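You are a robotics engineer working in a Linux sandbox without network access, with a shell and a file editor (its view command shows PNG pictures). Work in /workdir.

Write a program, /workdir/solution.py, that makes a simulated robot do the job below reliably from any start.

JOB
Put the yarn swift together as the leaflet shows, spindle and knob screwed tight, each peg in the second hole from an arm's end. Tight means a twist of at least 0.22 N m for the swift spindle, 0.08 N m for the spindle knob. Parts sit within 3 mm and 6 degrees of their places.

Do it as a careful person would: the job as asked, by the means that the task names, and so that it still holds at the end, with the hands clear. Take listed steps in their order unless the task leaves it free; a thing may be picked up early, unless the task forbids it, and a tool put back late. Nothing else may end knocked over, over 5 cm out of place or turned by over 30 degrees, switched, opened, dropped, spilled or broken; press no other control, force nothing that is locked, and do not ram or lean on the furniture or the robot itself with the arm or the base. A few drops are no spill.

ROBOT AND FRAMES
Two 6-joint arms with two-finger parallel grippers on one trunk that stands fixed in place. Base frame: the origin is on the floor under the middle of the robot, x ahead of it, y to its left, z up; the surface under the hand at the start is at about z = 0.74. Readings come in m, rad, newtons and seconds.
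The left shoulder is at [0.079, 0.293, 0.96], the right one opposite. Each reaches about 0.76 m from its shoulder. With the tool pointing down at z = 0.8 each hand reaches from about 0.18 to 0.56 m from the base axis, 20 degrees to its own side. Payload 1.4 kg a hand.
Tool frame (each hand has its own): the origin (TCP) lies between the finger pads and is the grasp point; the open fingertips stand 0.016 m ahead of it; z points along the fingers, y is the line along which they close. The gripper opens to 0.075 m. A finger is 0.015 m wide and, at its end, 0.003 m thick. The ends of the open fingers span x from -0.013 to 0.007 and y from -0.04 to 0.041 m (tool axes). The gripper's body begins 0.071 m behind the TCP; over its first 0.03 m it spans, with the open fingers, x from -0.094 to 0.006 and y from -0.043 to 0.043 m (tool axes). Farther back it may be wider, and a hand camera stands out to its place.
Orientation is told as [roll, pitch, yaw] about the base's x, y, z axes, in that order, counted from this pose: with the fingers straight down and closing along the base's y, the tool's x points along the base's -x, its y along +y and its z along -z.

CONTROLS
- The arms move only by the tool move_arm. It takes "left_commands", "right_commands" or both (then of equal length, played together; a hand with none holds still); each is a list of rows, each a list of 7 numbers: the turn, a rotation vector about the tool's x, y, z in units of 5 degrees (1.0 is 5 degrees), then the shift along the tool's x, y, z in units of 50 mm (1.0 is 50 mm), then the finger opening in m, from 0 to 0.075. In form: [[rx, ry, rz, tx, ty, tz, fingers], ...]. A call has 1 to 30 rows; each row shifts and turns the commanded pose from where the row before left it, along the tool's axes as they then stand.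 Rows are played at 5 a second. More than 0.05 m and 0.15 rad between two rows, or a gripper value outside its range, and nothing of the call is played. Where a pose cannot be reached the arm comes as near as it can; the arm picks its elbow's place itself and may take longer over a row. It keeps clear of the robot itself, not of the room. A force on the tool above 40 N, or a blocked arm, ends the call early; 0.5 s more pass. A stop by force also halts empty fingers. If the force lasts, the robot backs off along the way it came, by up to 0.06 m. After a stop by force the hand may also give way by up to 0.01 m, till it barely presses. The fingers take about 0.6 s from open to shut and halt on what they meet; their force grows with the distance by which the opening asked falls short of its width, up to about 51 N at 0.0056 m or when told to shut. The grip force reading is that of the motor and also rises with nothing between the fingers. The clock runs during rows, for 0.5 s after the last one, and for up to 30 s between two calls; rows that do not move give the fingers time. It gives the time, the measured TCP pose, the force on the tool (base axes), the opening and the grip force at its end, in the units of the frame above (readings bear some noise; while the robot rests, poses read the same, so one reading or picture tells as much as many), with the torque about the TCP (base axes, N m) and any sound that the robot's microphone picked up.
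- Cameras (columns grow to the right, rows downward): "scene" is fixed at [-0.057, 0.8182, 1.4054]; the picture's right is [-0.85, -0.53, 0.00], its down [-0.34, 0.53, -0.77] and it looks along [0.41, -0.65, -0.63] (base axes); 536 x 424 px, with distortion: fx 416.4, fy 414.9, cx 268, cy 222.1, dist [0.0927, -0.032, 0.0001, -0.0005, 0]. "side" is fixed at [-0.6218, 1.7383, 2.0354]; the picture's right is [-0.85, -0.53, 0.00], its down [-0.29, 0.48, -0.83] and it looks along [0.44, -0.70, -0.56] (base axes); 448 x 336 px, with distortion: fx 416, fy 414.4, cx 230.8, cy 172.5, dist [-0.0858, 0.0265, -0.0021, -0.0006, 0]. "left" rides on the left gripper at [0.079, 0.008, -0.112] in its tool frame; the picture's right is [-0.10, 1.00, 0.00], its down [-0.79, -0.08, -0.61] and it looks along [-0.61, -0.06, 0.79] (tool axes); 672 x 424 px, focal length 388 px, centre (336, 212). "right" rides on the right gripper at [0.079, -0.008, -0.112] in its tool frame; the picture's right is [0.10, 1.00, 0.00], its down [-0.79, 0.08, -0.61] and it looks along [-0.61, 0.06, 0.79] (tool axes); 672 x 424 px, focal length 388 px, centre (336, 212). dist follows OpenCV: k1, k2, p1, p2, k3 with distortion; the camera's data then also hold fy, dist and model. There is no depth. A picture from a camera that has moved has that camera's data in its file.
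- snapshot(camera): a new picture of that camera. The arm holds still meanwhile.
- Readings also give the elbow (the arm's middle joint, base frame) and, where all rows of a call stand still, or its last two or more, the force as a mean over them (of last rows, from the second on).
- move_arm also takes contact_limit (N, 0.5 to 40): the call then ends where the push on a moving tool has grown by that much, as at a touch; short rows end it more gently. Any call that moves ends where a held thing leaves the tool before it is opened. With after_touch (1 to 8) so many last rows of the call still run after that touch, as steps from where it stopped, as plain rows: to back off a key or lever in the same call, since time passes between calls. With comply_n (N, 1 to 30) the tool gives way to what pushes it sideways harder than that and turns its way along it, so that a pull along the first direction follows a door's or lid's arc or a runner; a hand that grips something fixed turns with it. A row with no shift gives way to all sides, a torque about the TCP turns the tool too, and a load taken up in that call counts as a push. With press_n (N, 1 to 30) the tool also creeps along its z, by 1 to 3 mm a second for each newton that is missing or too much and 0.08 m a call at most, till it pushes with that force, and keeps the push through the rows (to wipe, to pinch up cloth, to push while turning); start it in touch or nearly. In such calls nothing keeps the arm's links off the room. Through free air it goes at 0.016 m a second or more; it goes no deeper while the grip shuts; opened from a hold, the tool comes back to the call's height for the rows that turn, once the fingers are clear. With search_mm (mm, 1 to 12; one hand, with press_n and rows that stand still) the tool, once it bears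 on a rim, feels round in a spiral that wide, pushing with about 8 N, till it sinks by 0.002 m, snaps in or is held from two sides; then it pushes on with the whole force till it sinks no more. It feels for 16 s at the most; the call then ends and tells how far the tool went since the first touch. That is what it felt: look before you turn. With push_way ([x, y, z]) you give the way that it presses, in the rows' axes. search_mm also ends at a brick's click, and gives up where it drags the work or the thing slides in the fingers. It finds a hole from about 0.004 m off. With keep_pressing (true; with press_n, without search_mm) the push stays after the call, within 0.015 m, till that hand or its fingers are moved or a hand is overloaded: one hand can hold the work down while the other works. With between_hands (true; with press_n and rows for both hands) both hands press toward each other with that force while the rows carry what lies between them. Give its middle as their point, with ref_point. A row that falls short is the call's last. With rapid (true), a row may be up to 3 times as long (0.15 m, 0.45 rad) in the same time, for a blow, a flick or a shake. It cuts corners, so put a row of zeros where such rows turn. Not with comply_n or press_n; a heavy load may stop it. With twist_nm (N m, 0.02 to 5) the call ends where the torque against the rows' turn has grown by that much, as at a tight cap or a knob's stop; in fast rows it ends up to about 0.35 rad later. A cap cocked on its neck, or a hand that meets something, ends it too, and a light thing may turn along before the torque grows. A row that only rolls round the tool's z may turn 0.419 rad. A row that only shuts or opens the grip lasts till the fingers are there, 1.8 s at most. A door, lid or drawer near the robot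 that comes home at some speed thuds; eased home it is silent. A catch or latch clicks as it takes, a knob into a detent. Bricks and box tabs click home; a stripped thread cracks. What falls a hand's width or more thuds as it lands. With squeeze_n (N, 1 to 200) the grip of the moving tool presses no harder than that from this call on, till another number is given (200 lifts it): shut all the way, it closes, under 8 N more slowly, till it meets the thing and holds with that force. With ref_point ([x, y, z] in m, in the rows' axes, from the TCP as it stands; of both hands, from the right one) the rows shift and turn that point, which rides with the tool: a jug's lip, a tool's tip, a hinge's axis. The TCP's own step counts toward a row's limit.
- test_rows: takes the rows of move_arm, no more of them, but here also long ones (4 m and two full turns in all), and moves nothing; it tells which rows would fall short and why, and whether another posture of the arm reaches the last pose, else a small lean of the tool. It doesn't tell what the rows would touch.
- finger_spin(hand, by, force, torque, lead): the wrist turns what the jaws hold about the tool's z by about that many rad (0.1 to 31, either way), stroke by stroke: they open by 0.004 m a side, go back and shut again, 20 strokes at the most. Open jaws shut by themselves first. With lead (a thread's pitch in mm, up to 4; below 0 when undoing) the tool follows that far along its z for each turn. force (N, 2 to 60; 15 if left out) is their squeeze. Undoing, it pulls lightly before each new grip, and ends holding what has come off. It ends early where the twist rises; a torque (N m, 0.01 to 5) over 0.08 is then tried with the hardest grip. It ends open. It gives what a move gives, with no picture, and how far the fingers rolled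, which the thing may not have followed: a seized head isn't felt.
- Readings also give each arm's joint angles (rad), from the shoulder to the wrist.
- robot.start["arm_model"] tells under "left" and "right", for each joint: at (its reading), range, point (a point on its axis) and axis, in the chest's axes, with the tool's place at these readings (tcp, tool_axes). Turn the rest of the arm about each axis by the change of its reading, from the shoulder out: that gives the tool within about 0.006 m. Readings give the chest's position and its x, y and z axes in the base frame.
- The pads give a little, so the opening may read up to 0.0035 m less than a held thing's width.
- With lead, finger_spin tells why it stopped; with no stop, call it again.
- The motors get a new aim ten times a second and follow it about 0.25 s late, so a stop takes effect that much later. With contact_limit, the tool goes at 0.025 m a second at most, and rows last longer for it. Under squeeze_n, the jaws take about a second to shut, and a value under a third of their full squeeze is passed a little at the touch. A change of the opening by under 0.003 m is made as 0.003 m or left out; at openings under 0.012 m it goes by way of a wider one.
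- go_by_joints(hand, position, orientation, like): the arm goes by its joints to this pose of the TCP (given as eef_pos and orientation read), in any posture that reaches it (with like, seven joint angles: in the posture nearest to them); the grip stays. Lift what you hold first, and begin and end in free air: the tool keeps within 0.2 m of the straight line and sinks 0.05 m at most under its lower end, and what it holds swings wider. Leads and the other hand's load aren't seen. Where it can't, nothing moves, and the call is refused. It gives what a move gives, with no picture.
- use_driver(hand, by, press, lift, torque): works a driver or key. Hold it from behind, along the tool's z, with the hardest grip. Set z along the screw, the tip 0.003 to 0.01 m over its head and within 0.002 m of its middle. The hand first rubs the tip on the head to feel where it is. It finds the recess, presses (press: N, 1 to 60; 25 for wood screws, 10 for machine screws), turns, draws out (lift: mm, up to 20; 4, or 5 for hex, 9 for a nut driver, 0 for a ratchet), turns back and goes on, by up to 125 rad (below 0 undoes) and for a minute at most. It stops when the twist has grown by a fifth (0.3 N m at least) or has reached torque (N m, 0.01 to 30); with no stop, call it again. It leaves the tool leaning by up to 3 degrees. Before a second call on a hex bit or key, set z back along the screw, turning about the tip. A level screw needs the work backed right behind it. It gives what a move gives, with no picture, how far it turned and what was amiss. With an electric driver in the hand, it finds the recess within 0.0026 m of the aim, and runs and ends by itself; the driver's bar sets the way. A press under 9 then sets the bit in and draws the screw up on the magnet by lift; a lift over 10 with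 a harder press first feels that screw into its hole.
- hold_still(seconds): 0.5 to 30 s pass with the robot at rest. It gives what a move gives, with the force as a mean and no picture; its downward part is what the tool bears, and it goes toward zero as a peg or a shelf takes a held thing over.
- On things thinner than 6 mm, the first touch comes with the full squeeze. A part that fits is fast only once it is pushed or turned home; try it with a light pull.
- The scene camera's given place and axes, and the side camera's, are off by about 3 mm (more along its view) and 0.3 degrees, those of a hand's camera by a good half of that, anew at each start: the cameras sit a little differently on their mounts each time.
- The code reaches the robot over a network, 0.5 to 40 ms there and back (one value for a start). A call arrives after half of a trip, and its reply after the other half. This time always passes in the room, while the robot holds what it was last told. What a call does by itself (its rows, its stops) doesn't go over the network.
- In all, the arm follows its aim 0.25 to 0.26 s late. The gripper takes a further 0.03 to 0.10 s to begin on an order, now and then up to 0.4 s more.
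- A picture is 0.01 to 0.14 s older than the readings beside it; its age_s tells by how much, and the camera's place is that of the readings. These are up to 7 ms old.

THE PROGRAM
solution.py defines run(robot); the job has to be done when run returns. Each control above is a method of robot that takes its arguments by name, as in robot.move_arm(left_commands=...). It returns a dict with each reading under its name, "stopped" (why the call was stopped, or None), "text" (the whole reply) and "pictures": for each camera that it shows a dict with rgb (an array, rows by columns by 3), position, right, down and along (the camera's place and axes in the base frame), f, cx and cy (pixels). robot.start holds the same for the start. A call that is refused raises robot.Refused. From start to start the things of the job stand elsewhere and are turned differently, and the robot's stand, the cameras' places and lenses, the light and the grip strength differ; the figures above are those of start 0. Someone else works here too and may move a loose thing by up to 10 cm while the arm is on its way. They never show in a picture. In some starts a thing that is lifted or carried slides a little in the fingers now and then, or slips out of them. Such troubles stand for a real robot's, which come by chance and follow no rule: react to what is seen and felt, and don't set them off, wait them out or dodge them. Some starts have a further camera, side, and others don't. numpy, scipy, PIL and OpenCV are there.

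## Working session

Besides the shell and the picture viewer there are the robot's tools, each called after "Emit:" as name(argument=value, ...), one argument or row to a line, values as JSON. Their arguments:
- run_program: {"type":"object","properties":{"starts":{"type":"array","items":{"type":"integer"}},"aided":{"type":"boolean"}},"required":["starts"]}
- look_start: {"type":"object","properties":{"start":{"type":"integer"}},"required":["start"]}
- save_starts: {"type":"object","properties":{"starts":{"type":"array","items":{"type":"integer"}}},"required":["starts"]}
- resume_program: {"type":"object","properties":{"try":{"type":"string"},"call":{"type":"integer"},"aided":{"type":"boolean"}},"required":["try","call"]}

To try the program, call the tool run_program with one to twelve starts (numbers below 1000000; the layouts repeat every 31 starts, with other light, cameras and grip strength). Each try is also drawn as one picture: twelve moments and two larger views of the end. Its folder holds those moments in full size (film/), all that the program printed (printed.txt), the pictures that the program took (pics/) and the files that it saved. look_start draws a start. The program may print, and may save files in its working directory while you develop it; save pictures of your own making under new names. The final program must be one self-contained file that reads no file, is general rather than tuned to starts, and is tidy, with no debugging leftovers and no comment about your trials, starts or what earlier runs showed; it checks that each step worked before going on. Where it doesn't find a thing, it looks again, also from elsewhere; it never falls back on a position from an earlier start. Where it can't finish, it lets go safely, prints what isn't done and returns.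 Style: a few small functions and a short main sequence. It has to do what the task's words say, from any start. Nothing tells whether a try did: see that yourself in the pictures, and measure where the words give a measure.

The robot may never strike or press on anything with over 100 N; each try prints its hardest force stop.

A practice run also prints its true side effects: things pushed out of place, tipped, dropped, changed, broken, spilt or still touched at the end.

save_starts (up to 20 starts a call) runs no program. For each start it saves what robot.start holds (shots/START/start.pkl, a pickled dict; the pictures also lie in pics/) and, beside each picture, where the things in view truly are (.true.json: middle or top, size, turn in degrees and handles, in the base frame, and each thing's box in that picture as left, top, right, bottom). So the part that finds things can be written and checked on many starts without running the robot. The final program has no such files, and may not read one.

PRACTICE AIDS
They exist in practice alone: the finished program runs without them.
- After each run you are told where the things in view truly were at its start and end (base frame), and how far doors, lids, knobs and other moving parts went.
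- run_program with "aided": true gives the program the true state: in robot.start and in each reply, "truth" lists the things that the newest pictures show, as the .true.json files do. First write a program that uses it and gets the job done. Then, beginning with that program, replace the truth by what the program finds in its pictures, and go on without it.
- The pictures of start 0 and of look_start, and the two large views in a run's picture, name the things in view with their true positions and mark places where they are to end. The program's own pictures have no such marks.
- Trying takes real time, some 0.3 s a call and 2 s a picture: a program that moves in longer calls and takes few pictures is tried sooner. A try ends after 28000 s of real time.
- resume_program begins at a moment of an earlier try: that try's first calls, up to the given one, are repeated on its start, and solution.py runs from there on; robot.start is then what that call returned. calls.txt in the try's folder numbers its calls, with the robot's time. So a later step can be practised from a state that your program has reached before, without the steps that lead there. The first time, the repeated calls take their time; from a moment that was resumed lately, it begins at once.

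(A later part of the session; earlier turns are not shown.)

```bash
cd /workdir; cat src/i_steps.py; cat exp/e6.py
```

```text
# ---------------------------------------------------------------- taking, carrying and fitting parts

def obstacles(bench, *but):
    return Relief([thing for thing in bench.things + bench.fixtures if thing not in but])


def travel(bench, hand, T):
    """Bring the tool to T, after getting the other hand out of the way."""
    for other in bench.hands:
        park = pose([0.17, 0.56 * other.sign, 0.95], tool_at(1.15 * other.sign, 0.1))
        if other is not hand and norm(other.p - park[:3, 3]) > 0.08:
            other.lag = np.zeros(6)
            other.play(route(other, park, obstacles(bench)))
    hand.lag = np.zeros(6)
    hand.play(route(hand, T, obstacles(bench, hand.held)))


def must_see(bench, hand, *things):
    seen = bench.look(hand)
    for thing in things:
        if seen.get(thing) is False and not thing.carrier:
            raise Trouble(f"the {thing.name} is not where it was")


def reach_for(bench, hand, thing, way):
    """Put the open fingers round the thing."""
    hand.grip = way.opening
    travel(bench, hand, before(grasp(thing, way)))
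    must_see(bench, hand, thing)
    hand.trim()
    hand.go(raised(grasp(thing, way), 0.02), raised(grasp(thing, way), 0.005))
    must_see(bench, hand, thing)
    hand.settle(grasp(thing, way), 0.001, tries=2)


def close_on(bench, hand, thing, width):
    """Shut the fingers, which centres the thing between them and turns it flat against them."""
    hand.fingers(0)
    if abs(hand.opening - width) > 0.004:
        raise Trouble(f"the fingers have not closed on the {thing.name}")
    local = inv(hand.T) @ thing.T
    if is_bar(thing):
        local = moved(local, turn=swing(local[:3, 1], Y * np.sign(local[1, 1])))
    else:
        local = moved(local, turn=swing(local[:3, 2], unit(local[:3, 2] * [1, 0, 1])))
    bench.belief.put(thing, moved(local, -Y * local[1, 3]), [0.0015, 0.0007, 0.0015, 0.008, 0.02, 0.008], hand)
    hand.held = thing


def take(bench, hand, thing, way):
    reach_for(bench, hand, thing, way)
    close_on(bench, hand, thing, way.width)
    hand.go(raised(hand.T, 0.02), within_reach(hand, raised(hand.T, 0.035)), stride=0.012)
    must_see(bench, hand, thing)


def let_go(bench, hand, carrier=None):
    thing, hand.held = hand.held, None
    hand.fingers(hand.opening + 0.014)
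    bench.belief.hand_over(thing, carrier)
    bench.belief.loosen(thing, [0.001] * 3 + [0.01] * 3)


def withdraw(bench, hand):
    hand.go(raised(hand.T, 0.02), within_reach(hand, before(hand.T)))
    return bench.look(hand)


def best_variant(bench, hand, goal, rise):
    thing = hand.held
    goals = variants(thing, goal)
    costs = delivery(hand, thing, inv(thing.local)[None], hand.opening, goals, rise, obstacles(bench, thing))[0]
    if not np.isfinite(costs.min()):
        raise Trouble(f"the {thing.name} can't be brought to its place as it is held")
    return goals[costs.argmin()]


def set_down(bench, hand, goal):
    """Put the held thing on the table."""
    thing = hand.held
    goal = best_variant(bench, hand, goal, 0.02)
    travel(bench, hand, raised(goal, 0.02) @ inv(thing.local))
    must_see(bench, hand, thing)
    hand.trim()
    hand.go(raised(goal, -0.002) @ inv(thing.local), stride=0.007)
    let_go(bench, hand)
    bench.belief.observe(thing, ROOM, goal, np.diag(1 / np.square([1, 1, 0.0003, 0.003, 0.003, 1])))
    withdraw(bench, hand)


class Joint(NamedTuple):
    """Where a part goes on its base."""
    base: Thing
    seat: np.ndarray
    entry: float  # how far above its seat the part begins to engage
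    mouth: float = 0.0  # where on the part's axis that happens
    male: bool = False
    rest: float = 0.0  # how far above its seat it stays until it is screwed down


def height(thing, joint):
    return (inv(joint.base.T @ joint.seat) @ thing.T)[2, 3]


class Fit:
    """The held part over its seat. Places are in mm from where it begins to engage, leans in degrees, pushes in N."""

    def __init__(self, bench, hand, joint):
        self.bench, self.hand, self.thing, self.joint = bench, hand, hand.held, joint
        goal = best_variant(bench, hand, raised(joint.base.T @ joint.seat, joint.rest), joint.entry + 0.02)
        self.seat = inv(joint.base.T) @ raised(goal, -joint.rest)
        tool = goal @ inv(self.thing.local)
        ahead = unit(np.cross(tool[:3, 1], Z))
        ahead *= -1 if is_bar(self.thing) and ahead @ (tool - goal)[:3, 3] < -0.01 else 1
        self.axes = np.column_stack([ahead, np.cross(Z, ahead), Z])

    def part(self, place, lean=(0, 0)):
        T = moved(self.joint.base.T @ self.seat, self.axes @ place / 1000 + Z * self.joint.entry)
        return moved(T, turn=self.axes @ np.radians([-lean[1], lean[0], 0]), about=apply(T, Z * self.joint.mouth))

    def tool(self, place, lean=(0, 0)):
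        return self.part(place, lean) @ inv(self.thing.local)

    def play(self, *steps):
        """Each step is a place, then a lean and a push if there are any."""
        def command(place, lean=(0, 0), push=(0, 0, 0)):
            return self.hand.pushing(self.tool(place, lean), self.axes @ push, apply(self.part(place), Z * self.joint.mouth))
        self.hand.play([command(*step) for step in steps])

    def look(self, touched=False):
        if touched:
            self.bench.belief.loosen(root(self.joint.base), SLIDE)
        must_see(self.bench, self.hand, self.joint.base)

    @property
    def place(self):
        return (apply(self.thing.T, Z * self.joint.mouth) - apply(self.part((0, 0, 0)), Z * self.joint.mouth)) @ self.axes * 1000


def cross_lap(bench, hand, joint):
    """Lay the held foot into the other's notch: tilted, so that first one pair of walls and then the other find each other."""
    fit = Fit(bench, hand, joint)
    travel(bench, hand, fit.tool((4, -26, 17), (7, 0)))
    for attempt in range(4):
        fit.look()
        hand.trim()
        hand.go(fit.tool((4, -12, 8), (7, 0)))
        fit.look()
        hand.trim()
        fit.play([(4, -12, 3), (7, 0)], [(4, -12, -2.5), (7, 0)], [(2, -12, -2.5), (7, 0)], [(0, -12, -2.5), (7, 0), (-1, 0, 0)],
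                 [(0, -12, -5), (4, 3), (-1, 0, -0.5)], [(0, -12, -8), (1, 6), (-1, 0, -1)], [(0, -11, -11), (0, 10), (-0.5, 0, -1)],
                 [(0, -10, -12), (0, 11), (0, 0, -1)])
        P('>> lap1', fit.place.round(1))
        if fit.place[2] < -6:
            fit.play([(0, -5, -13), (0, 11), (0, 0.7, -1)], [(0, 0, -14), (0, 11), (0, 1.4, -1)], [(0, 0, -14.5), (0, 11), (0, 2, -1)],
                     [(0, 0, -16), (0, 7), (0, 2, -1.5)], [(0, 0, -17), (0, 3), (0, 2, -2)], [(0, 0, -19), (0, 0), (0, 1.5, -3)],
                     [(0, 0, -21), (0, 0), (0, 0, -5)], [(0, 0, -21), (0, 0), (0, 0, -1)])
            fit.look(touched=True)
            P('>> lap2', fit.place.round(1))
            if height(fit.thing, joint) < 0.003:
                return True
        hand.go(raised(hand.T, 0.008 - fit.place[2] / 1000), fit.tool((4, -26, 17), (7, 0)), stride=0.012)
        bench.belief.loosen(joint.base, SLIDE * 2)
    return False


def peck(fit, u, v, lean):
    """Set the part down lightly near its hole. If it leans, its low side may dip in, and is followed as it is set upright."""
    if not lean:
        fit.play([(u + 0.5, v, 4)], [(u + 0.5, v, 1)], [(u + 0.5, v, -1.5)], [(u - 0.5, v, -1), (0, 0), (0, 0, -2.5)])
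    else:
        fit.play([(u, v - 1.5, 5), (0, lean / 2)], [(u, v - 1.5, 3), (0, lean)], [(u, v - 1.5, -1.5), (0, lean)],
                 [(u, v - 1, -1), (0, lean), (0, 0, -2)], *[[(u, v, -1), (0, lean * k), (0, 0.7, -2)] for k in (1, 0.66, 0.33, 0)],
                 [(u, v, -1), (0, 0), (0, 0, -2.5)])
    P('>> peck', fit.thing.name, lean, np.round([u, v], 1), fit.place.round(1))
    return fit.place[2] < -min(4, 600 * (fit.joint.entry - fit.joint.rest))


def plug(bench, hand, joint):
    """Put the held part's tenon into its hole, or its hole on the pin."""
    fit, rng = Fit(bench, hand, joint), np.random.default_rng(0)
    view = (0, -25 * (not joint.male), 16)
    lean = (9 if is_bar(fit.thing) else 14) * (1 if joint.male else -1)
    travel(bench, hand, fit.tool(view))
    for attempt in range(6):
        fit.look(touched=attempt > 0)
        hand.trim()
        hand.go(fit.tool((0, 0, 10)), fit.tool((0, 0, 5)))
        fit.look()
        hand.trim()
        offsets = rng.normal(0, 1, (6, 2)) * [1.2, 0.7] * np.minimum(attempt + np.arange(6) / 4, 1.3)[:, None]
        if any(peck(fit, u, v, lean * (k % 3 == 2)) for k, (u, v) in enumerate(offsets)):
            hand.go(fit.tool(fit.place * [0, 0, 1]))
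            fit.look(touched=True)
            P('>> sunk', fit.place.round(1))
            if fit.place[2] < -2 and norm(fit.place[:2]) < 5:
                depth = (joint.rest - joint.entry) * 1000
                heights = np.linspace(fit.place[2], depth, int(abs(depth - fit.place[2]) / 4) + 2)
                fit.play(*[[(0, 0, h), (np.cos(2 * k), np.sin(2 * k)), (0, 0, -0.7)] for k, h in enumerate(heights)],
                         [(0, 0, depth), (0, 0), (0, 0, -3)], [(0, 0, depth)])
                fit.look(touched=True)
                P('>> home', fit.place.round(1), depth)
                return True
        hand.go(raised(hand.T, 0.008 - fit.place[2] / 1000), fit.tool(view), stride=0.012)
    return False


def root(thing):
    return root(thing.carrier) if thing.carrier else thing


def sweep(hand, thing, relief):
    """The longest clockwise run of yaws in which the hand can hold the thing from above."""
    width = GRIPS[thing.name].width
    poses = np.array([grasp(thing, Way(-yaw, 0, 0, width)) for yaw in TURNS])
    free = np.isfinite(cost(hand, poses, relief, width + 0.016))
    runs = [np.argmin(np.roll(free, -i)) for i in range(len(TURNS))]
    return -TURNS[np.argmax(runs)] - TURNS[:max(runs)]


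def stroke(bench, hand, thing, joint, start, angle, step, press, twist):
    """Grip the thing, turn it while pressing it down, let go and turn back. Tells how far it went and if the twist rose."""
    width = GRIPS[thing.name].width

    def at(turned, depth):
        return hand.pushing(raised(grasp(thing, Way(start - turned, 0, 0, width)), 0.002), -Z * depth, thing.p)

    turns = np.linspace(0, angle, int(np.ceil(angle / step)) + 1)
    hand.lag, rose = np.zeros(6), False
    try:
        hand.play([at(0, press)] + [at(turned, press) for turned in turns[1:]], grip=0.0, rapid=True, twist_nm=twist)
    except Trouble as stop:
        P("   stop:", stop)
        rose = True
    angle = wrap(start - heading(-hand.T[:3, 0]) - 2) + 2
    hand.play([at(angle, 0)])
    bench.belief.loosen(root(thing), SLIDE * [1, 1, 1, 1, 1, 6 if rose else 2])
    thing.local = raised(thing.local, -np.clip(height(thing, joint), 0, 0.00125 * angle / (2 * np.pi)))
    bench.belief.loosen(thing, [0.0002, 0.0002, 0.0003, 0.003, 0.003, 0])
    hand.play([at(turned, 0) for turned in np.linspace(angle, 0, int(abs(angle) / 0.4) + 2)[1:]], grip=width + 0.014, rapid=True)
    return angle, rose


def screw(bench, thing, joint, torque, fast):
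    """Turn the part from above till it is tight."""
    relief, width = obstacles(bench, thing), GRIPS[thing.name].width
    hand, yaws = max([(hand, sweep(hand, thing, relief)) for hand in bench.hands],
                     key=lambda plan: len(plan[1]) - 10 * norm(plan[0].p - thing.p))
    P("SWEEP", hand.name, len(yaws))
    reach_for(bench, hand, thing, Way(yaws[0], 0, 0, width))
    total, press = 0.0, 4 if thing.name == "spindle" else 2
    for count in range(24):
        angle, rose = stroke(bench, hand, thing, joint, yaws[0], yaws[0] - yaws[-1], 0.39 if total < fast else 0.15, press, 0.22)
        total += angle
        if rose or count % 2 == 0:
            bench.look(hand)
            NOTE(bench, 'turned %.1f' % total, thing, joint.base.T @ joint.seat)
            versus(bench, 'lower foot', 'lower arm')
        if rose:
            angle, rose = stroke(bench, hand, thing, joint, yaws[0], 0.6, 0.04, 2 * press, torque)
            total += angle
            bench.look(hand)
            NOTE(bench, 'tightened %.2f %s' % (angle, rose), thing, joint.base.T @ joint.seat)
            versus(bench, 'lower foot', 'lower arm')
            if rose and height(thing, joint) < 0.003:
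                break
    withdraw(bench, hand)


def rests(bench, thing, relief, count):
    """Some free places on the table where the thing could be put for a while."""
    rng = np.random.default_rng(0)
    places = np.c_[rng.uniform([0.26, -0.3], [0.58, 0.5], (1500, 2)), np.full(1500, thing.p[2])]
    poses = np.array([pose(p, rot(Z * yaw) @ thing.T[:3, :3]) for p, yaw in zip(places, rng.uniform(-np.pi, np.pi, 1500))])
    return poses[relief.crowding(poses, thing.shape.skin) == 0][:count]


def fetch(bench, thing, goal, rise):
    """Take the thing up so that it can go to the goal; if no one grasp will do, move it to a better place first."""
    for _ in range(3):
        relief = obstacles(bench, thing)
        options = pickups(bench.hands, thing, relief)
        total, hand, way = plan_move(options, thing, goal, rise, relief)
        P('PLAN', thing.name, '%.1f' % total, hand and hand.name, way and np.round(way, 3))
        best = (total - 5, None)
        for rest in rests(bench, thing, relief, 40) if total > 8 and thing.name != "peg" else ():
            there = Thing(thing.name, thing.shape, rest)
            first = plan_move(options, thing, rest, 0.02, relief)
            if first[0] < best[0]:
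                both_moves = first[0] + plan_move(pickups(bench.hands, there, relief), there, goal, rise, relief)[0]
                best = min(best, (both_moves, rest, *first[1:]), key=lambda plan: plan[0])
        if best[1] is None:
            break
        P('PLAN relay %.1f' % best[0], best[1][:3, 3], best[2].name, np.round(best[3], 3))
        take(bench, best[2], thing, best[3])
        set_down(bench, best[2], best[1])
    if hand is None:
        raise Trouble(f"no plan for the {thing.name}")
    take(bench, hand, thing, way)
    return hand


def mount(bench, thing, joint, fit=plug):
    hand = fetch(bench, thing, joint.base.T @ raised(joint.seat, joint.rest), joint.entry + 0.02)
    if not fit(bench, hand, joint):
        raise Trouble("not in")
    let_go(bench, hand, joint.base)
    seat = min(variants(thing, joint.seat), key=lambda T: norm(gap(T, thing.local)[3:]))
    yaw = gap(seat, thing.local)[5] * is_bar(thing)
    bench.belief.put(thing, moved(seat, Z * joint.rest, Z * yaw), [0.0003, 0.0003, 0.0015, 0.01, 0.01, 0.03 * is_bar(thing)], joint.base)
    withdraw(bench, hand)
    NOTE(bench, 'left', thing, joint.base.T @ joint.seat)
exec(open('/workdir/exp/e5.py').read().split('def run')[0])
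_look2=Bench.look
def look2(B,hand):
    seen=_look2(B,hand); again=False
    for t in seen:
        if seen[t] is False and t is not hand.held:
            c=[u for u in truth_things(B.robot.truth or []) if u.name==t.name or 'arm' in t.name and 'arm' in u.name]
            if not c: continue
            u=min(c,key=lambda u:norm(u.p-t.p)); T=u.T
            if is_bar(t): T=min(variants(t,T),key=lambda T:norm(gap(T,t.T)))
            if (norm(u.p-t.p)>.006 or is_bar(t) and norm(gap(T,t.T)[3:])>.04) and (t.carrier is None or 'arm' in t.name):
                P('TRUTH re-put',t.name,fmt(gap(t.T,T))); B.belief.put(t,inv(t.carrier.T)@T if t.carrier else T,[.002,.002,.0003,.002,.002,.015],t.carrier); again=True
    return _look2(B,hand) if again else seen
Bench.look=look2
def attempt(B,name,f):
    for k in range(3):
        try:
            f(); checkpoint(B,name); return
        except Trouble as e:
            P('TROUBLE',name,e); checkpoint(B,'trouble_%s%d'%(name,k))
            if 'no plan' in str(e) or 'not in' in str(e): raise
            for h in B.hands:
                if h.held: let_go(B,h); withdraw(B,h)
    raise Trouble(name)
def run(robot):
    B=Bench(Rob(robot)); from_truth(B); L,R=B.hands
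    B.look(L); B.look(R)
    lf,uf,sp,ring,la,ua,kn=[part(B,n) for n in ('lower foot','upper foot','spindle','ring','lower arm','upper arm','knob')]
    Q=rot(Z*np.pi/2)
    try:
        site=choose_site(B); P('site',site[:3,3],np.degrees(heading(site[:3,0])))
        attempt(B,'lf',lambda:set_down(B,fetch(B,lf,site,0.02),site))
        attempt(B,'feet',lambda:mount(B,uf,Joint(lf,pose(R=Q),0.021),cross_lap)); B.belief.pin(uf,lf,min(variants(uf,pose(R=Q)),key=lambda T:norm(gap(T,uf.local))),[.0003]*3+[.003]*3)
        j=Joint(lf,pose(Z*.037),0.02,-0.045,True,0.008); attempt(B,'spindle_in',lambda:mount(B,sp,j))
        attempt(B,'spindle',lambda:screw(B,sp,j,0.35,29))
        attempt(B,'ring',lambda:mount(B,ring,Joint(sp,pose(Z*.0117),0.0383,-0.005)))
        s=inv(sp.T)@lf.T@pose(Z*.0617,Q); s[:2,3]=0
        attempt(B,'la',lambda:mount(B,la,Joint(sp,s,0.0283,-0.008)))
        attempt(B,'ua',lambda:mount(B,ua,Joint(la,pose(R=Q),0.0203,0.0)))
        j=Joint(sp,pose(Z*.0442),0.0123,-0.0115,False,0.008); attempt(B,'knob_on',lambda:mount(B,kn,j))
        attempt(B,'knob',lambda:screw(B,kn,j,0.2,15))
        holes=sorted([Joint(a,pose([x,0,.043]),0.014,-0.049,True) for a in (la,ua) for x in (-.14,.14)],key=lambda j:-norm((j.base.T@j.seat)[:3,3]-shoulder(-1)))
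        pegs=[t for t in B.things if t.name=='peg']
        for j in holes:
            peg=min(pegs,key=lambda t:plan_move(pickups(B.hands,t,obstacles(B,t)),t,j.base.T@j.seat,0.03,obstacles(B,t))[0]); pegs.remove(peg)
            try: attempt(B,'peg%d'%len(pegs),lambda:mount(B,peg,j))
            except Trouble as e: pass
    except Trouble as e:
        P('GIVE UP',e)
```

```bash
cd /workdir; cat src/e_vision.py src/g_bench.py src/h_plan.py
```

```text
# ---------------------------------------------------------------- pictures

def sample(image, pixels):
    pixels = np.asarray(pixels, np.float32)
    flat = pixels.reshape(-1, 2)
    flat = np.resize(flat, (len(flat) // 1000 + 1, 1000, 2))
    values = cv2.remap(image, flat, None, cv2.INTER_LINEAR, borderMode=cv2.BORDER_REPLICATE)
    return values.reshape((-1,) + image.shape[2:])[:pixels[..., 0].size].reshape(pixels.shape[:-1] + image.shape[2:])


def warmth(rgb):
    """Above zero for wood, below it for the blue table."""
    return (rgb[..., 0] - rgb[..., 2]) / (rgb[..., 0] + rgb[..., 2] + 12)


def stated_pose(picture):
    axes = np.column_stack([picture[k] for k in ("right", "down", "along")])
    return pose(picture["position"], Rotation.from_matrix(axes).as_matrix())


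class View:
    """A picture, freed of distortion, with its camera (x right, y down, z along)."""

    def __init__(self, picture, camera):
        self.camera = camera
        self.f = np.array([picture["f"], picture.get("fy", picture["f"])])
        self.centre = np.array([picture["cx"], picture["cy"]]) - 0.5
        rgb = np.asarray(picture["rgb"], np.float32)
        if "dist" in picture:
            K = np.array([[self.f[0], 0, self.centre[0]], [0, self.f[1], self.centre[1]], [0, 0, 1]])
            rgb = cv2.undistort(rgb, K, np.asarray(picture["dist"], float))
        self.rgb = cv2.GaussianBlur(rgb, (0, 0), 0.7)
        self.soft = cv2.GaussianBlur(rgb, (0, 0), 1.6)
        self.size = np.array(rgb.shape[1::-1])

    def project(self, points):
        local = apply(inv(self.camera.T), points)
        return local[..., :2] / np.maximum(local[..., 2:], 1e-3) * self.f + self.centre

    def shows(self, pixels, rim=4):
        return ((pixels > rim) & (pixels < self.size - 1 - rim)).all(-1)

    def hidden(self, points, thing, margin):
        """Which of the points lie behind the thing, grown by a margin."""
        back = inv(thing.T)
        eye = apply(back, self.camera.p)
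        rays = apply(back, points) - eye
        behind = np.zeros(len(points), bool)
        near = np.flatnonzero(np.linalg.norm(np.cross(unit(rays), eye), axis=1) < thing.shape.radius + 0.003)
        for planes, _ in thing.shape.hulls if len(near) else []:
            rate = rays[near] @ planes[:, :3].T
            cut = (margin - planes[:, :3] @ eye - planes[:, 3]) / np.where(np.abs(rate) < 1e-12, 1e-12, rate)
            enter, leave = np.where(rate < 0, cut, 0).max(1), np.where(rate >= 0, cut, 1).min(1)
            behind[near] |= (enter > 0) & (enter < np.minimum(leave, 1 - (8 * margin + 0.001 if margin > 0 else 0)))
        return behind

    def edges(self, thing, others, spacing=4.0):
        """The edges of the thing that this picture should show: their rows, outward normals, and which are outline."""
        rows, T = thing.shape.edges, thing.T
        sight = unit(apply(inv(T), self.camera.p) - rows[:, :3])
        facing = np.c_[(sight * rows[:, 6:9]).sum(1), (sight * rows[:, 9:12]).sum(1)]
        hole = rows[:, 12] == HOLE
        outline = ((facing[:, 0] > 0) != (facing[:, 1] > 0)) & ~hole
        keep = outline | ((rows[:, 12] == SHARP) & (facing.min(1) > 0.1)) | (hole & (facing[:, 0] > 0.3))
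        rows, outline, hole, sight = rows[keep], outline[keep], hole[keep], sight[keep]
        corner = rows[:, 6:9] + rows[:, 9:12]
        rim = unit(np.cross(sight, rows[:, 3:6]))
        rim = np.where(outline[:, None], rim * np.sign((rim * corner).sum(1, keepdims=True)), unit(corner))
        corners = apply(T, rows[:, :3])
        rows[:, :3] += rows[:, 14:15] * (rim - corner)
        points = apply(T, rows[:, :3])
        pixels = self.project(points)
        along = self.project(points + rows[:, 3:6] @ T[:3, :3].T * rows[:, 13:14]) - pixels
        normals = unit(along) @ [[0, 1], [-1, 0]]
        outward = np.where(hole[:, None], rows[:, 9:12], corner) @ T[:3, :3].T
        normals *= np.where(((self.project(points + outward * 1e-3) - pixels) * normals).sum(1) < 0, -1, 1)[:, None]
        shown = self.shows(pixels)
        run = np.cumsum(np.linalg.norm(along, axis=1) * shown * np.where(hole, 2, 1)) // spacing
        keep = np.flatnonzero(shown & (np.diff(run, prepend=-1) > 0))
        for other in [thing] + others:
            if len(keep):
                keep = keep[~self.hidden(corners[keep], other, -0.0003 if other is thing else other.shape.margin)]
        return rows[keep], normals[keep], outline[keep]

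    def probe(self, pixels, normals, outline, holes, reach):
        """How far along its normal each model edge is from the likeliest edge in the picture, and how strong that is."""
        steps = np.arange(-reach - 3, reach + 4)
        line = pixels[:, None] + normals[:, None] * steps[:, None]
        side = (normals @ [[0, 1], [-1, 0]])[:, None] * np.where(holes, 0.5, 1.3)[:, None, None]
        rgb = sum(sample(self.rgb, line + side * k) for k in (-1, 0, 1)) / 3
        slope = (rgb[:, 4:-2] - rgb[:, 2:-4]) / 2
        to_table = np.clip((warmth(rgb[:, :-6]) - warmth(rgb[:, 6:])) / 0.2, 0, 1)
        strength = np.sqrt((slope ** 2).mean(2))
        strength = np.where(outline[:, None], 0.5 * strength + to_table * np.maximum(slope[..., 2] - slope[..., 0], 0), strength)
        strength = np.where(holes[:, None], np.maximum(slope[..., :2].mean(2), 0), strength)
        middle = strength[:, 1:-1]
        peaks = np.where((middle >= strength[:, :-2]) & (middle > strength[:, 2:]), middle, 0)
        best = (np.minimum(peaks, 40) * np.exp(-1.2 * (steps[4:-4] / reach) ** 2)).argmax(1)
        i = np.arange(len(best))
        low, top, high = strength[i, best], strength[i, best + 1], strength[i, best + 2]
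        offset = steps[4:-4][best] + np.clip(0.5 * (high - low) / np.maximum(2 * top - low - high, 1e-6), -0.5, 0.5)
        return offset, np.clip((peaks[i, best] * np.sqrt(100 / np.clip(rgb.mean((1, 2)), 30, 100)) - 2) / 8, 0, 1)

    def flow(self, thing, rows):
        """The pixels of these edge points, and how they move as the thing shifts and turns."""
        points = apply(thing.T, rows[:, :3])
        pixels = self.project(points)
        shift = np.stack([(self.project(points + axis * 1e-5) - pixels) / 1e-5 for axis in np.eye(3)], 2)
        return pixels, np.concatenate([shift, np.cross((points - thing.p)[:, None], shift)], 2)

    def search(self, thing, edges, doubt):
        """The step, within the doubt, that lays the thing's edges best on those of the picture."""
        rows, normals, outline = edges
        pixels, flow = self.flow(thing, rows)
        root = np.linalg.cholesky(doubt + 1e-12 * np.eye(6))
        J = np.einsum("pi,pik->pk", normals, flow) @ root
        worth = np.sqrt(np.einsum("pi,ij,pj->p", J, np.linalg.inv(J.T @ J + 50 * np.eye(6)), J))
        picked = np.searchsorted(np.cumsum(worth) / worth.sum(), (np.arange(120) + 0.5) / 120)
        pixels, flow, normals, outline, holes = (part[picked] for part in (pixels, flow, normals, outline, rows[:, 12] == HOLE))
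        _, sizes, ways = np.linalg.svd((flow @ root).reshape(-1, 6) / np.sqrt(len(picked)), full_matrices=False)
        counts = np.round(np.minimum(3 * sizes[:4] / 2.5, [14, 12, 5, 2])).astype(int)
        if counts[0] < 2:
            return np.zeros(6)
        grid = np.array(list(itertools.product(*[np.linspace(-3, 3, 2 * n + 1) if n > 1 else [0] for n in counts])))
        grid = grid[np.linalg.norm(grid, axis=1) < 3.3]
        steps = grid @ ways[:4] @ root.T
        places = pixels + np.einsum("pik,sk->spi", flow, steps)
        inside, outside = sample(self.soft, places - 2.5 * normals), sample(self.soft, places + 2.5 * normals)
        contrast = np.where(holes, (outside - inside).mean(2), np.abs(inside - outside).mean(2))
        score = 0.6 * np.clip(contrast / 40, 0, 1) + outline * np.clip((warmth(inside) - warmth(outside)) / 0.25, 0, 1)
        return steps[(score.mean(1) - 0.01 * (grid ** 2).sum(1)).argmax()]

    def fit(self, thing, others, doubt):
        """Where this picture shows the thing, starting from where it is believed to be."""
        trial = Thing(thing.name, thing.shape, thing.T)
        edges = self.edges(trial, others)
        if len(edges[0]) < 12:
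            return None
        total = self.search(trial, edges, doubt)
        for reach in (8, 6, 4, 3, 3):
            trial.local = moved(thing.T, total[:3], total[3:])
            rows, normals, outline = self.edges(trial, others)
            if len(rows) < 12:
                return None
            pixels, flow = self.flow(trial, rows)
            coarse = np.hypot(1, rows[:, 15:] * self.f[0] / norm(trial.p - self.camera.p) / 1.2)
            J = np.einsum("pi,pik->pk", normals / coarse, flow)
            offset, weight = self.probe(pixels, normals * coarse, outline, rows[:, 12] == HOLE, reach)
            step = np.zeros(6)
            for scale in np.array([0.6, 0.4, 0.25, 0.2]) * reach:
                w = weight / (1 + ((offset - J @ step) / scale) ** 2) ** 2 / 1.5 ** 2
                information = J.T @ (J * w[:, None])
                cap = np.linalg.inv(np.eye(6) + information @ MODEL_ERROR)
                pull = cap @ (J.T @ (w * offset) + information @ total)
                information = cap @ information
                step = doubt @ np.linalg.solve(np.eye(6) + information @ doubt, pull) - total
            total = total + step
        met = (np.abs(offset - J @ step) < 1.5) & (weight > 0.25)
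        known = 4 * np.linalg.inv(doubt + LEEWAY)
        weakest = eigh(J[met].T @ J[met] + known, J.T @ J + known, eigvals_only=True)[0]
        return Sighting(moved(thing.T, total[:3], total[3:]), information, np.average(met, weights=1 + 2 * (outline | (rows[:, 12] == HOLE))), weakest, len(met))


class Sighting(NamedTuple):
    """A fitted pose, with the share of the edges that were met: in all, and in the least supported direction."""
    T: np.ndarray
    information: np.ndarray
    met: float
    weakest: float
    count: int

    @property
    def quality(self):
        return self.met + 0.5 * min(self.weakest, 0.6) - 0.3


MODEL_ERROR = np.diag(np.square([0.00015] * 3 + [0.001] * 3))
LEEWAY = np.diag(np.square([0.0015] * 3 + [0.008] * 3))


# ---------------------------------------------------------------- the bench: what is on it, and keeping track of that

SLIDE = np.array([0.001, 0.001, 0.0001, 0.001, 0.001, 0.01])
SLIP = np.array([0.001, 0.0001, 0.001, 0.004, 0.02, 0.002])


class Bench:
    def __init__(self, robot):
        self.robot, self.belief, self.things, self.fixtures = robot, Belief(), [], [Thing("stand", STAND)]
        self.hands = [Hand(robot, side, self.belief) for side in ("left", "right")]
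        for hand in self.hands:
            view = View(robot.start["pictures"][hand.name], hand.camera)
            self.sight(view, Thing("fingers", finger_outline(hand.sign), carrier=hand), [])

    def sight(self, view, thing, others):
        """Fit the thing to the picture. True if it is seen, False if it is not where it should be, None if hidden."""
        doubt = 2 * self.belief.doubt(thing, view.camera) + LEEWAY
        play = SLIP if thing.carrier in self.hands else SLIDE
        found = view.fit(thing, others, doubt)
        if found is None:
            return None
        if found.quality < 0.8:
            axes = thing.own_slope()
            again = view.fit(thing, others, doubt + axes @ np.diag(np.square(4 * play)) @ axes.T)
            found = again if again and again.quality > found.quality + 0.1 else found
        for size in (0.5, 1, 2, 4, 0) if found.quality > 0.55 else ():
            if self.belief.surprise(thing, view.camera, found.T, found.information) < 12:
                self.belief.observe(thing, view.camera, found.T, found.information)
                return True
            self.belief.loosen(view.camera.carrier, np.multiply(WOBBLE, min(size, 1)))
            if thing.slot:
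                self.belief.loosen(thing, play * size)
        return False

    def look(self, hand):
        view = hand.picture()
        everything = self.things + self.fixtures + self.hands
        shown = {thing: len(view.edges(thing, [hand])[0]) for thing in self.things}
        if hand.held:
            self.belief.loosen(hand.held, SLIP * 0.3)
        seen = {}
        for _ in range(2):
            for thing in sorted(self.things, key=shown.get, reverse=True):
                if shown[thing] and seen.get(thing, False) is False:
                    seen[thing] = self.sight(view, thing, [other for other in everything if other is not thing])
        return seen


# ---------------------------------------------------------------- room to move, and ways to hold things

CELL, CORNER = 0.002, np.array([-0.1, -0.8])
MARGINS = (0.002, 0.005, 0.01, 0.02)
CROWDING = np.array([np.inf, 2.0, 0.6, 0.15, 0.0])
JOINT_MARGINS = np.array([0.1, 0.1, 0.25, 0.06, 0.1, 0.12])


class Relief:
    """The height of the things on the table, cell by cell, grown by each of the margins."""

    def __init__(self, things):
        top = np.zeros((550, 850), np.float32)
        pieces = [apply(thing.T, corners) for thing in things for _, corners in thing.shape.hulls]
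        for corners in sorted(pieces, key=lambda corners: corners[:, 2].max()):
            cv2.fillConvexPoly(top, cv2.convexHull(self.cells(corners)[:, ::-1].copy()), corners[:, 2].max())
        discs = [cv2.getStructuringElement(cv2.MORPH_ELLIPSE, (2 * round(m / CELL) + 1,) * 2) for m in MARGINS]
        self.tops = np.dstack([np.maximum(cv2.dilate(top, disc) + m, TABLE - 0.001) for m, disc in zip(MARGINS, discs)])

    @staticmethod
    def cells(points):
        return np.clip(np.round((points[..., :2] - CORNER) / CELL), 0, [549, 849]).astype(np.int32)

    def crowding(self, poses, points):
        """For each pose, the cost of how near these points come to anything."""
        points = points @ np.swapaxes(poses[:, :3, :3], 1, 2) + poses[:, None, :3, 3]
        cells = self.cells(points)
        return CROWDING[(points[..., 2:] > self.tops[cells[..., 0], cells[..., 1]]).all(1).sum(1)]


def strain(hand, poses):
    """For each pose of the tool, the cost of how near the joints are to their ends."""
    q = hand.joints(poses)
    spare = np.nan_to_num(np.minimum(q - LIMITS[:, 0], LIMITS[:, 1] - q), nan=-1.0) / JOINT_MARGINS
    return np.where(spare.min(-1) > 1, (1.5 / np.maximum(spare, 1) ** 2).sum(-1), np.inf)


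def hand_skin(opening):
    return gripper(round(opening * 500) * 2).skin


def cost(hand, poses, relief, opening):
    """For each pose of the tool, how awkward it is; infinite if it is out of reach or in something's way."""
    total = strain(hand, poses)
    reached = np.isfinite(total)
    total[reached] += relief.crowding(poses[reached], hand_skin(opening))
    return total


class Grip(NamedTuple):
    """How a kind of part is held."""
    width: float
    depth: float  # how far ahead of the TCP the fingers pinch it
    floor: float  # the fingertips stay above this z of the part
    pitch: float  # the lean of the hand that shows its fit best
    offsets: tuple = (0.0,)  # places along a bar
    necks: tuple = ()  # places along its axis, with their widths, for when it lies on its side


class Way(NamedTuple):
    """One way to hold a part: the hand faces by the yaw, leans forward by the pitch and sideways by the lean."""
    yaw: float
    pitch: float
    offset: float
    width: float
    lean: float = 0.0

    @property
    def opening(self):
        return self.width + (0.013 if self.lean else 0.02)


FOOT_GRIP = Grip(0.044, 0.004, -0.007, 0.25, (0, 0.037, 0.05, -0.05, 0.075, -0.075))
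ARM_GRIP = Grip(0.032, 0.008, -0.005, 0.25, (0, 0.031, 0.045, -0.045, 0.07, -0.07, 0.1, -0.1))
GRIPS = {"lower foot": FOOT_GRIP, "upper foot": FOOT_GRIP, "lower arm": ARM_GRIP, "upper arm": ARM_GRIP,
         "spindle": Grip(0.034, 0.003, -0.021, 0.15, necks=((-0.012, 0.034), (0.027, 0.008), (-0.039, 0.008))),
         "ring": Grip(0.03, 0.011, -0.0035, 0.15), "knob": Grip(0.03, 0.006, -0.0075, 0.15, necks=((0, 0.03),)),
         "peg": Grip(0.0156, 0.002, 0.026, 0.15, necks=((0.003, 0.012),))}
PITCHES = (-0.3, 0, 0.15, 0.3, 0.45, 0.6, 0.75, 0.9)
TURNS = np.arange(24) * np.pi / 12


def is_bar(thing):
    return thing.shape.radius > 0.12


def lies(thing):
    return abs(thing.T[2, 2]) < 0.6


def tool_at(yaw, pitch):
    return rot(Z * yaw) @ rot(-Y * pitch) @ DOWN


def ways_to_hold(thing):
    """Every way to hold the thing as it lies or stands."""
    grip, product = GRIPS[thing.name], itertools.product
    if is_bar(thing):
        return [Way(*way) for way in product((0, np.pi), PITCHES, grip.offsets, [grip.width], (0, -0.18, 0.18))]
    if lies(thing):
        ways = [Way(yaw, pitch, *neck) for yaw, pitch, neck in product((0, np.pi), np.arange(-0.9, 0.91, 0.1), grip.necks)]
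        return [way for way in ways if not thing.shape.contains(apply(inv(thing.T) @ grasp(thing, way), hand_skin(way.width + 0.006)))]
    return [Way(yaw, pitch, 0, grip.width) for yaw, pitch in product(TURNS, PITCHES)]


def grasp(thing, way):
    """The pose of the tool for one of those ways."""
    grip, T, yaw = GRIPS[thing.name], thing.T, way.yaw
    depth = 0.009 if lies(thing) and way.width < 0.02 else grip.depth
    below = (0.016 - depth) * np.cos(way.pitch) + 0.007 * abs(np.sin(way.pitch)) + 0.015 * abs(way.lean)
    yaw += heading(T[:3, 0]) if is_bar(thing) else heading(T[:3, 2]) if lies(thing) else 0
    along = np.cos(yaw) * X + np.sin(yaw) * Y
    if lies(thing):
        pinch = apply(T, Z * way.offset)
        pinch[2] = max(pinch[2], TABLE + 0.002 + below)
    else:
        pinch = apply(T, Z * (grip.floor + below)) + way.offset * unit(along - T[:3, 2] * (along @ T[:3, 2]))
    R = rot(along * way.lean) @ tool_at(yaw, way.pitch)
    return pose(pinch - R[:, 2] * depth, R)


def before(T):
    """Where the tool waits and looks before a grasp at T."""
    return raised(T @ pose(-0.025 * Z), 0.025)


def variants(thing, T):
    """The poses in which the thing looks the same as at T."""
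    return np.array([T @ pose(R=rot(Z * turn)) for turn in ((0, np.pi) if is_bar(thing) else TURNS)])


def delivery(hand, thing, holds, width, goals, rise, relief):
    """For each hold (the tool in the thing's frame) and each goal, the cost of setting the thing there from above."""
    poses = (goals[None] @ holds[:, None]).reshape(-1, 4, 4)
    above = poses.copy()
    above[:, 2, 3] += rise
    total = strain(hand, above) / 2 + 1.5 * np.abs(np.arcsin(np.clip(-poses[:, 2, 0], -1, 1)) - GRIPS[thing.name].pitch)
    reached = np.isfinite(total)
    total[reached] += cost(hand, poses[reached], relief, width + 0.012)
    return total.reshape(len(holds), len(goals))


def pickups(hands, thing, relief):
    """The ways in which the hands can take the thing up: cost, hand and way."""
    found = []
    for opening, group in itertools.groupby(sorted(ways_to_hold(thing), key=lambda way: way.opening), lambda way: way.opening):
        ways = list(group)
        poses = np.array([grasp(thing, way) for way in ways])
        waits = np.array([before(T) for T in poses])
        dislike = [15 * abs(way.offset) + (way.offset < 0) + 15 * abs(way.lean) if is_bar(thing) else 0 for way in ways]
        for hand in hands:
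            total = dislike + cost(hand, poses, relief, opening) + cost(hand, waits, relief, opening) / 3
            total += 0.15 * np.nan_to_num(np.abs(hand.joints(waits) - hand.joints(hand.T))).max(1)
            found += [(value, hand, way) for value, way in zip(total, ways) if np.isfinite(value)]
    return found


def plan_move(options, thing, goal, rise, relief):
    """Of these pickups, the cheapest one that also takes the thing to the goal."""
    best, goals, known = (np.inf, None, None), variants(thing, goal), {}
    for value, hand, way in sorted(options, key=lambda option: option[0]):
        if value >= best[0]:
            break
        key = (hand, way[1:4]) if not is_bar(thing) and not lies(thing) else (hand, way[:4])
        if key not in known:
            hold = inv(thing.T) @ grasp(thing, way._replace(lean=0))
            known[key] = delivery(hand, thing, hold[None], way.width, goals, rise, relief).min()
        if value + known[key] < best[0]:
            best = (value + known[key], hand, way)
    return best


def within_reach(hand, read):
    """This reading, drawn towards the arm's base or away from it till the arm can get there."""
    out = unit((read[:3, 3] - shoulder(hand.sign)) * [1, 1, 0])
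    for shift in sorted(np.arange(-0.25, 0.1, 0.01), key=abs):
        if slack(inverse(hand.sign, moved(read, out * shift))) > 0.04:
            return moved(read, out * shift)
    return None


def route(hand, goal, relief):
    """Readings that lead to the goal: up, across by the joints as low as is safe, and down."""
    points = hand.shape.skin
    if hand.held:
        points = np.vstack([points, apply(hand.held.local, hand.held.shape.skin)])
    ends, error = (hand.arm.read, hand.reading(goal)), (inv(hand.arm.read) @ hand.T, inv(hand.reading(goal)) @ goal)
    lowest = [apply(T, points)[:, 2].min() for T in (hand.T, goal)]
    best = (np.inf, None)
    for height, bow in itertools.product((0.765, 0.79, 0.82, 0.85, 0.88, 0.91, 0.94), (0, -0.3, 0.3)):
        tops = [within_reach(hand, raised(T, max(height - low, 0))) for T, low in zip(ends, lowest)]
        if any(T is None for T in tops):
            continue
        qa, qb = inverse(hand.sign, np.array(tops))
        shares = np.linspace(0, 1, int(np.abs((qb - qa) * [1.2, 1.2, 1, 1, 1, 1]).max() / 0.115) + 2 + 3 * (bow != 0))
        q = qa + np.outer(shares, qb - qa) + np.outer(np.sin(np.pi * shares), bow * np.array([0, 1, -1.2, 0.2, 0, 0]))
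        across = [forward(hand.sign, joints)[0] for joints in q]
        path = line(ends[0], tops[0], 0.03)[:-1] + across + line(tops[1], ends[1], 0.025)
        dense = np.array([between(A, B, k) @ between(*error, share) for A, B, share in zip(across, across[1:], shares)
                          for k in (0.33, 0.67, 1)])
        near = [np.linalg.norm(dense[:, :3, 3] - T[:3, 3], axis=1) < 0.03 for T in (hand.T, goal)]
        crowding = relief.crowding(dense, points)
        total = 8 * np.where(near[0] | near[1], np.where(crowding > 2, np.inf, 0), crowding).max() + 0.05 * len(path)
        if slack(q).min() > 0.02 and total < best[0]:
            best = (total, path)
    if best[1] is None:
        raise Trouble(f"the {hand.name} hand finds no clear way")
    return best[1]
```

```bash
cd /workdir; cat dev/hooks.py; cat dev/build.sh; cat exp/e5.py | head -40; ls dev exp
```

```text
# development hooks: logging, checkpoints
LOG=open('log.txt','w')
exec(open('/workdir/dev/lay.py').read())
def P(*a): print(*a,file=LOG); LOG.flush()
class Rob:
    _is_robot=True
    def __init__(s,r,n=0): s.r=r; s.start=r.start; s.n=n; s.Refused=r.Refused; s.truth=r.start.get('truth'); s.npic=0; s.t=r.start.get('time_s',0)
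    def __getattr__(s,name):
        f=getattr(s.r,name)
        def g(**kw):
            try: o=f(**kw)
            except s.Refused as e:
                P('   REFUSED',name,e); raise
            if name!='test_rows': s.n+=1
            s.truth=o.get('truth',s.truth); s.t=o.get('time_s',s.t)
            if name=='snapshot': s.last_pic=o['pictures'][kw['camera']]; s.npic+=1; return o
            side=kw.get('hand') or ('left' if 'left_commands' in kw or 'right_commands' not in kw else 'right')
            opt={k:(round(v,3) if isinstance(v,float) else v) for k,v in kw.items() if 'commands' not in k and k!='hand'}
            extra=[l for l in o['text'].split('\n') if not l.startswith(('time_s','left_e','right_e','left_o','right_o','left_c','right_c','left_f','right_f','left_g','right_g','left_j','right_j','chest','left joints','right joints','truth'))]
            if side+'_eef_pos' in o:
                P('   #%d %.1fs'%(s.n,s.t),side[0],name if name!='move_arm' else '%dr'%len(kw[side+'_commands']),opt or '',o[side+'_eef_pos'],'F',o[side+'_contact_force'],'M',o[side+'_ft_torque'],'g %.4f %.0f'%(o[side+'_opening'],o[side+'_gripper_force']),' | '.join(extra)[:400])
            else: P('   ',name,o['text'][:400])
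            return o
        return g
LOOKS=[]
_sight=Bench.sight
def sight(self,view,thing,others):
    T0=inv(view.camera.T)@thing.T; r=_sight(self,view,thing,others)
    d=gap(view.camera.T@T0,thing.T)
    self.note=getattr(self,'note',[])+['%s%s'%(thing.name.replace('lower ','L').replace('upper ','U'),('(%.0f,%.0f,%.0f|%.1f)'%(*d[:3]*1000,np.degrees(norm(d[3:]))) if norm(d[:3])>.001 or norm(d[3:])>.01 else '') if r else {False:'!',None:'.'}[r])]
    return r
Bench.sight=sight
_look=Bench.look
def look(self,hand,*a,**k):
    self.note=[]; state=dumps(self); r=_look(self,hand,*a,**k)
    P(' look %d'%len(LOOKS),hand.name,' '.join(self.note))
    pic=self.robot.last_pic; cam=getattr(hand,'camera',hand)
    LOOKS.append(dict(state=state,n=self.robot.n,pic=dict(pic,rgb=None,png=cv2.imencode('.png',np.asarray(pic['rgb'],np.uint8))[1]),cam=cam.T,things=[(t.name,t.T) for t in self.things],hands=[(h.T,h.opening) for h in self.hands],truth=self.robot.truth,side=hand.name))
    with open('looks.pkl','ab') as f: pickle.dump(LOOKS[-1],f); LOOKS[-1]=None
    return r
Bench.look=look
def checkpoint(B,name,**extra):
    P('== checkpoint',name,'call',B.robot.n)
    open('cp_%s.pkl'%name,'wb').write(dumps((B,B.robot.n,extra)))
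def restore(robot,path):
    r=Rob(robot); B,r.n,extra=loads(open(path,'rb').read(),r); return B
def from_truth(B):
    for t in truth_things(layout(START%31)):
        B.things.append(B.belief.enter(t,[.002,.002,.0002,.001,.001,.015 if t.shape.radius>.06 or abs(t.T[2,2])<.6 else 1e-4]))
    B.fixtures+=[Thing('leaflet',LEAFLET,pose([*t['centre'][:2],TABLE],rot(Z*np.radians(t['yaw']+90)))) for t in layout(START%31) if t['name']=='leaflet']
def part(B,name): return [t for t in B.things if t.name==name][0]
def versus(B,*names):
    for u in truth_things(B.robot.truth or []):
        c=[t for t in B.things if t.name==u.name or 'arm' in t.name and 'arm' in u.name]
        if c and (not names or u.name in names):
            t=min(c,key=lambda t:norm(t.p-u.p)); P('    truth',u.name,u.p.round(3).tolist(),'y%.0f est y%.0f'%(np.degrees(heading(u.T[:3,0])),np.degrees(heading(t.T[:3,0]))),'est-true',((t.p-u.p)*1000).round(1))
def NOTE(B,tag,t,T,mouth=0):
    d=gap(T@pose(Z*mouth),t.T@pose(Z*mouth)); tr=[u for u in truth_things(B.robot.truth or []) if u.name==t.name or 'arm' in t.name and 'arm' in u.name]
    u=min(tr,key=lambda u:norm(u.p-t.p)) if tr else None
    P('>>',t.name,tag,'off',(d[:3]*1000).round(1),'tilt',np.degrees(swing(T[:3,2],t.T[:3,2]))[:2].round(1),'yaw %.1f'%wrap(np.degrees(d[5]),180) if t.shape.radius>.12 else '', 'true %s y%.0f est-true %s'%(u.p.round(3).tolist(),np.degrees(heading(u.T[:3,0])),((t.p-u.p)*1000).round(1)) if u else '')
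START=int(os.getcwd().split('start')[-1]) if 'start' in os.getcwd() else 0
#!/bin/bash
# usage: dev/build.sh files... : dev build of solution.py
cd /workdir; cat src/[a-y]_*.py dev/dv.py dev/hooks.py "$@" > solution.py; python3 -m py_compile solution.py
MODE=START//31%2
def choose_site(B):
    rel=obstacles(B,part(B,'lower foot'),part(B,'upper foot'))
    S=np.array([pose([x,y,0.752],rot(Z*a)) for x in np.arange(.35,.52,.015) for y in np.arange(-.1,.5,.02) for a in np.arange(12)*np.pi/12])
    Q=pose(R=rot(Z*np.pi/2)); up=pose(Z*.062)
    pts=np.vstack([LOWER_FOOT.skin,apply(Q,UPPER_FOOT.skin),apply(up,LOWER_ARM.skin),apply(up@Q,LOWER_ARM.skin)])
    c=rel.crowding(S,pts)+Relief([part(B,'upper foot')]).crowding(S,LOWER_FOOT.skin); p=S[:,:3,3]
    c+=1e3*(np.linalg.norm(p[:,:2]-[.06,.3],axis=1)>.43)+10*np.linalg.norm(p[:,:2]-[.36,0.0],axis=1)+.2*np.abs(wrap(np.arctan2(S[:,1,0],S[:,0,0])-heading(part(B,'lower foot').T[:3,0]),np.pi))
    return S[c.argmin()]
def run(robot):
    B=Bench(Rob(robot)); from_truth(B); L,R=B.hands
    B.look(L); B.look(R)
    lf,uf,sp,ring,la,ua,kn=[part(B,n) for n in ('lower foot','upper foot','spindle','ring','lower arm','upper arm','knob')]
    Q=rot(Z*np.pi/2)
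    try:
        site=choose_site(B); P('site',site[:3,3],np.degrees(heading(site[:3,0])))
        set_down(B,fetch(B,lf,site,0.02),site)
        mount(B,uf,Joint(lf,pose(R=Q),0.021),cross_lap); B.belief.pin(uf,lf,min(variants(uf,pose(R=Q)),key=lambda T:norm(gap(T,uf.local))),[.0003]*3+[.003]*3); checkpoint(B,'feet')
        j=Joint(lf,pose(Z*.037),0.02,-0.045,True,0.009); mount(B,sp,j); checkpoint(B,'spindle_in')
        screw(B,sp,j,0.3); checkpoint(B,'spindle')
        mount(B,ring,Joint(sp,pose(Z*.0117),0.0383,-0.005)); checkpoint(B,'ring')
        s=inv(sp.T)@lf.T@pose(Z*.0617,Q); s[:2,3]=0
        mount(B,la,Joint(sp,s,0.0283,-0.008)); checkpoint(B,'la')
        mount(B,ua,Joint(la,pose(R=Q),0.0203,0.0)); checkpoint(B,'ua')
        j=Joint(sp,pose(Z*.0442),0.0123,-0.0115,False,0.008); mount(B,kn,j); checkpoint(B,'knob_on')
        screw(B,kn,j,0.12); checkpoint(B,'knob')
        holes=sorted([Joint(a,pose([x,0,.043]),0.014,-0.049,True) for a in (la,ua) for x in (-.14,.14)],key=lambda j:-norm((j.base.T@j.seat)[:3,3]-shoulder(-1)))
        pegs=[t for t in B.things if t.name=='peg']
        for j in holes:
            peg=min(pegs,key=lambda t:plan_move(pickups(B.hands,t,obstacles(B,t)),t,j.base.T@j.seat,0.03,obstacles(B,t))[0]); pegs.remove(peg)
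            try: mount(B,peg,j); checkpoint(B,'peg%d'%len(pegs))
            except Trouble as e:
                if 'no plan' not in str(e): raise
    except Trouble as e:
        P('TROUBLE',e); checkpoint(B,'trouble')
dev:
__pycache__
base0.py
build.sh
dv.py
ed.py
fake.py
fakes.sh
hooks.py
kin.py
lay.py
lg.sh
mont.py
multi.sh
pk.py
replay.py
resid.py
show.sh
sm.sh
x.sh

exp:
e1.py
e10.py
e2.py
e3.py
e4.py
e5.py
e6.py
e7.py
e8.py
e9.py
m1.py
reput.py
util.py
```

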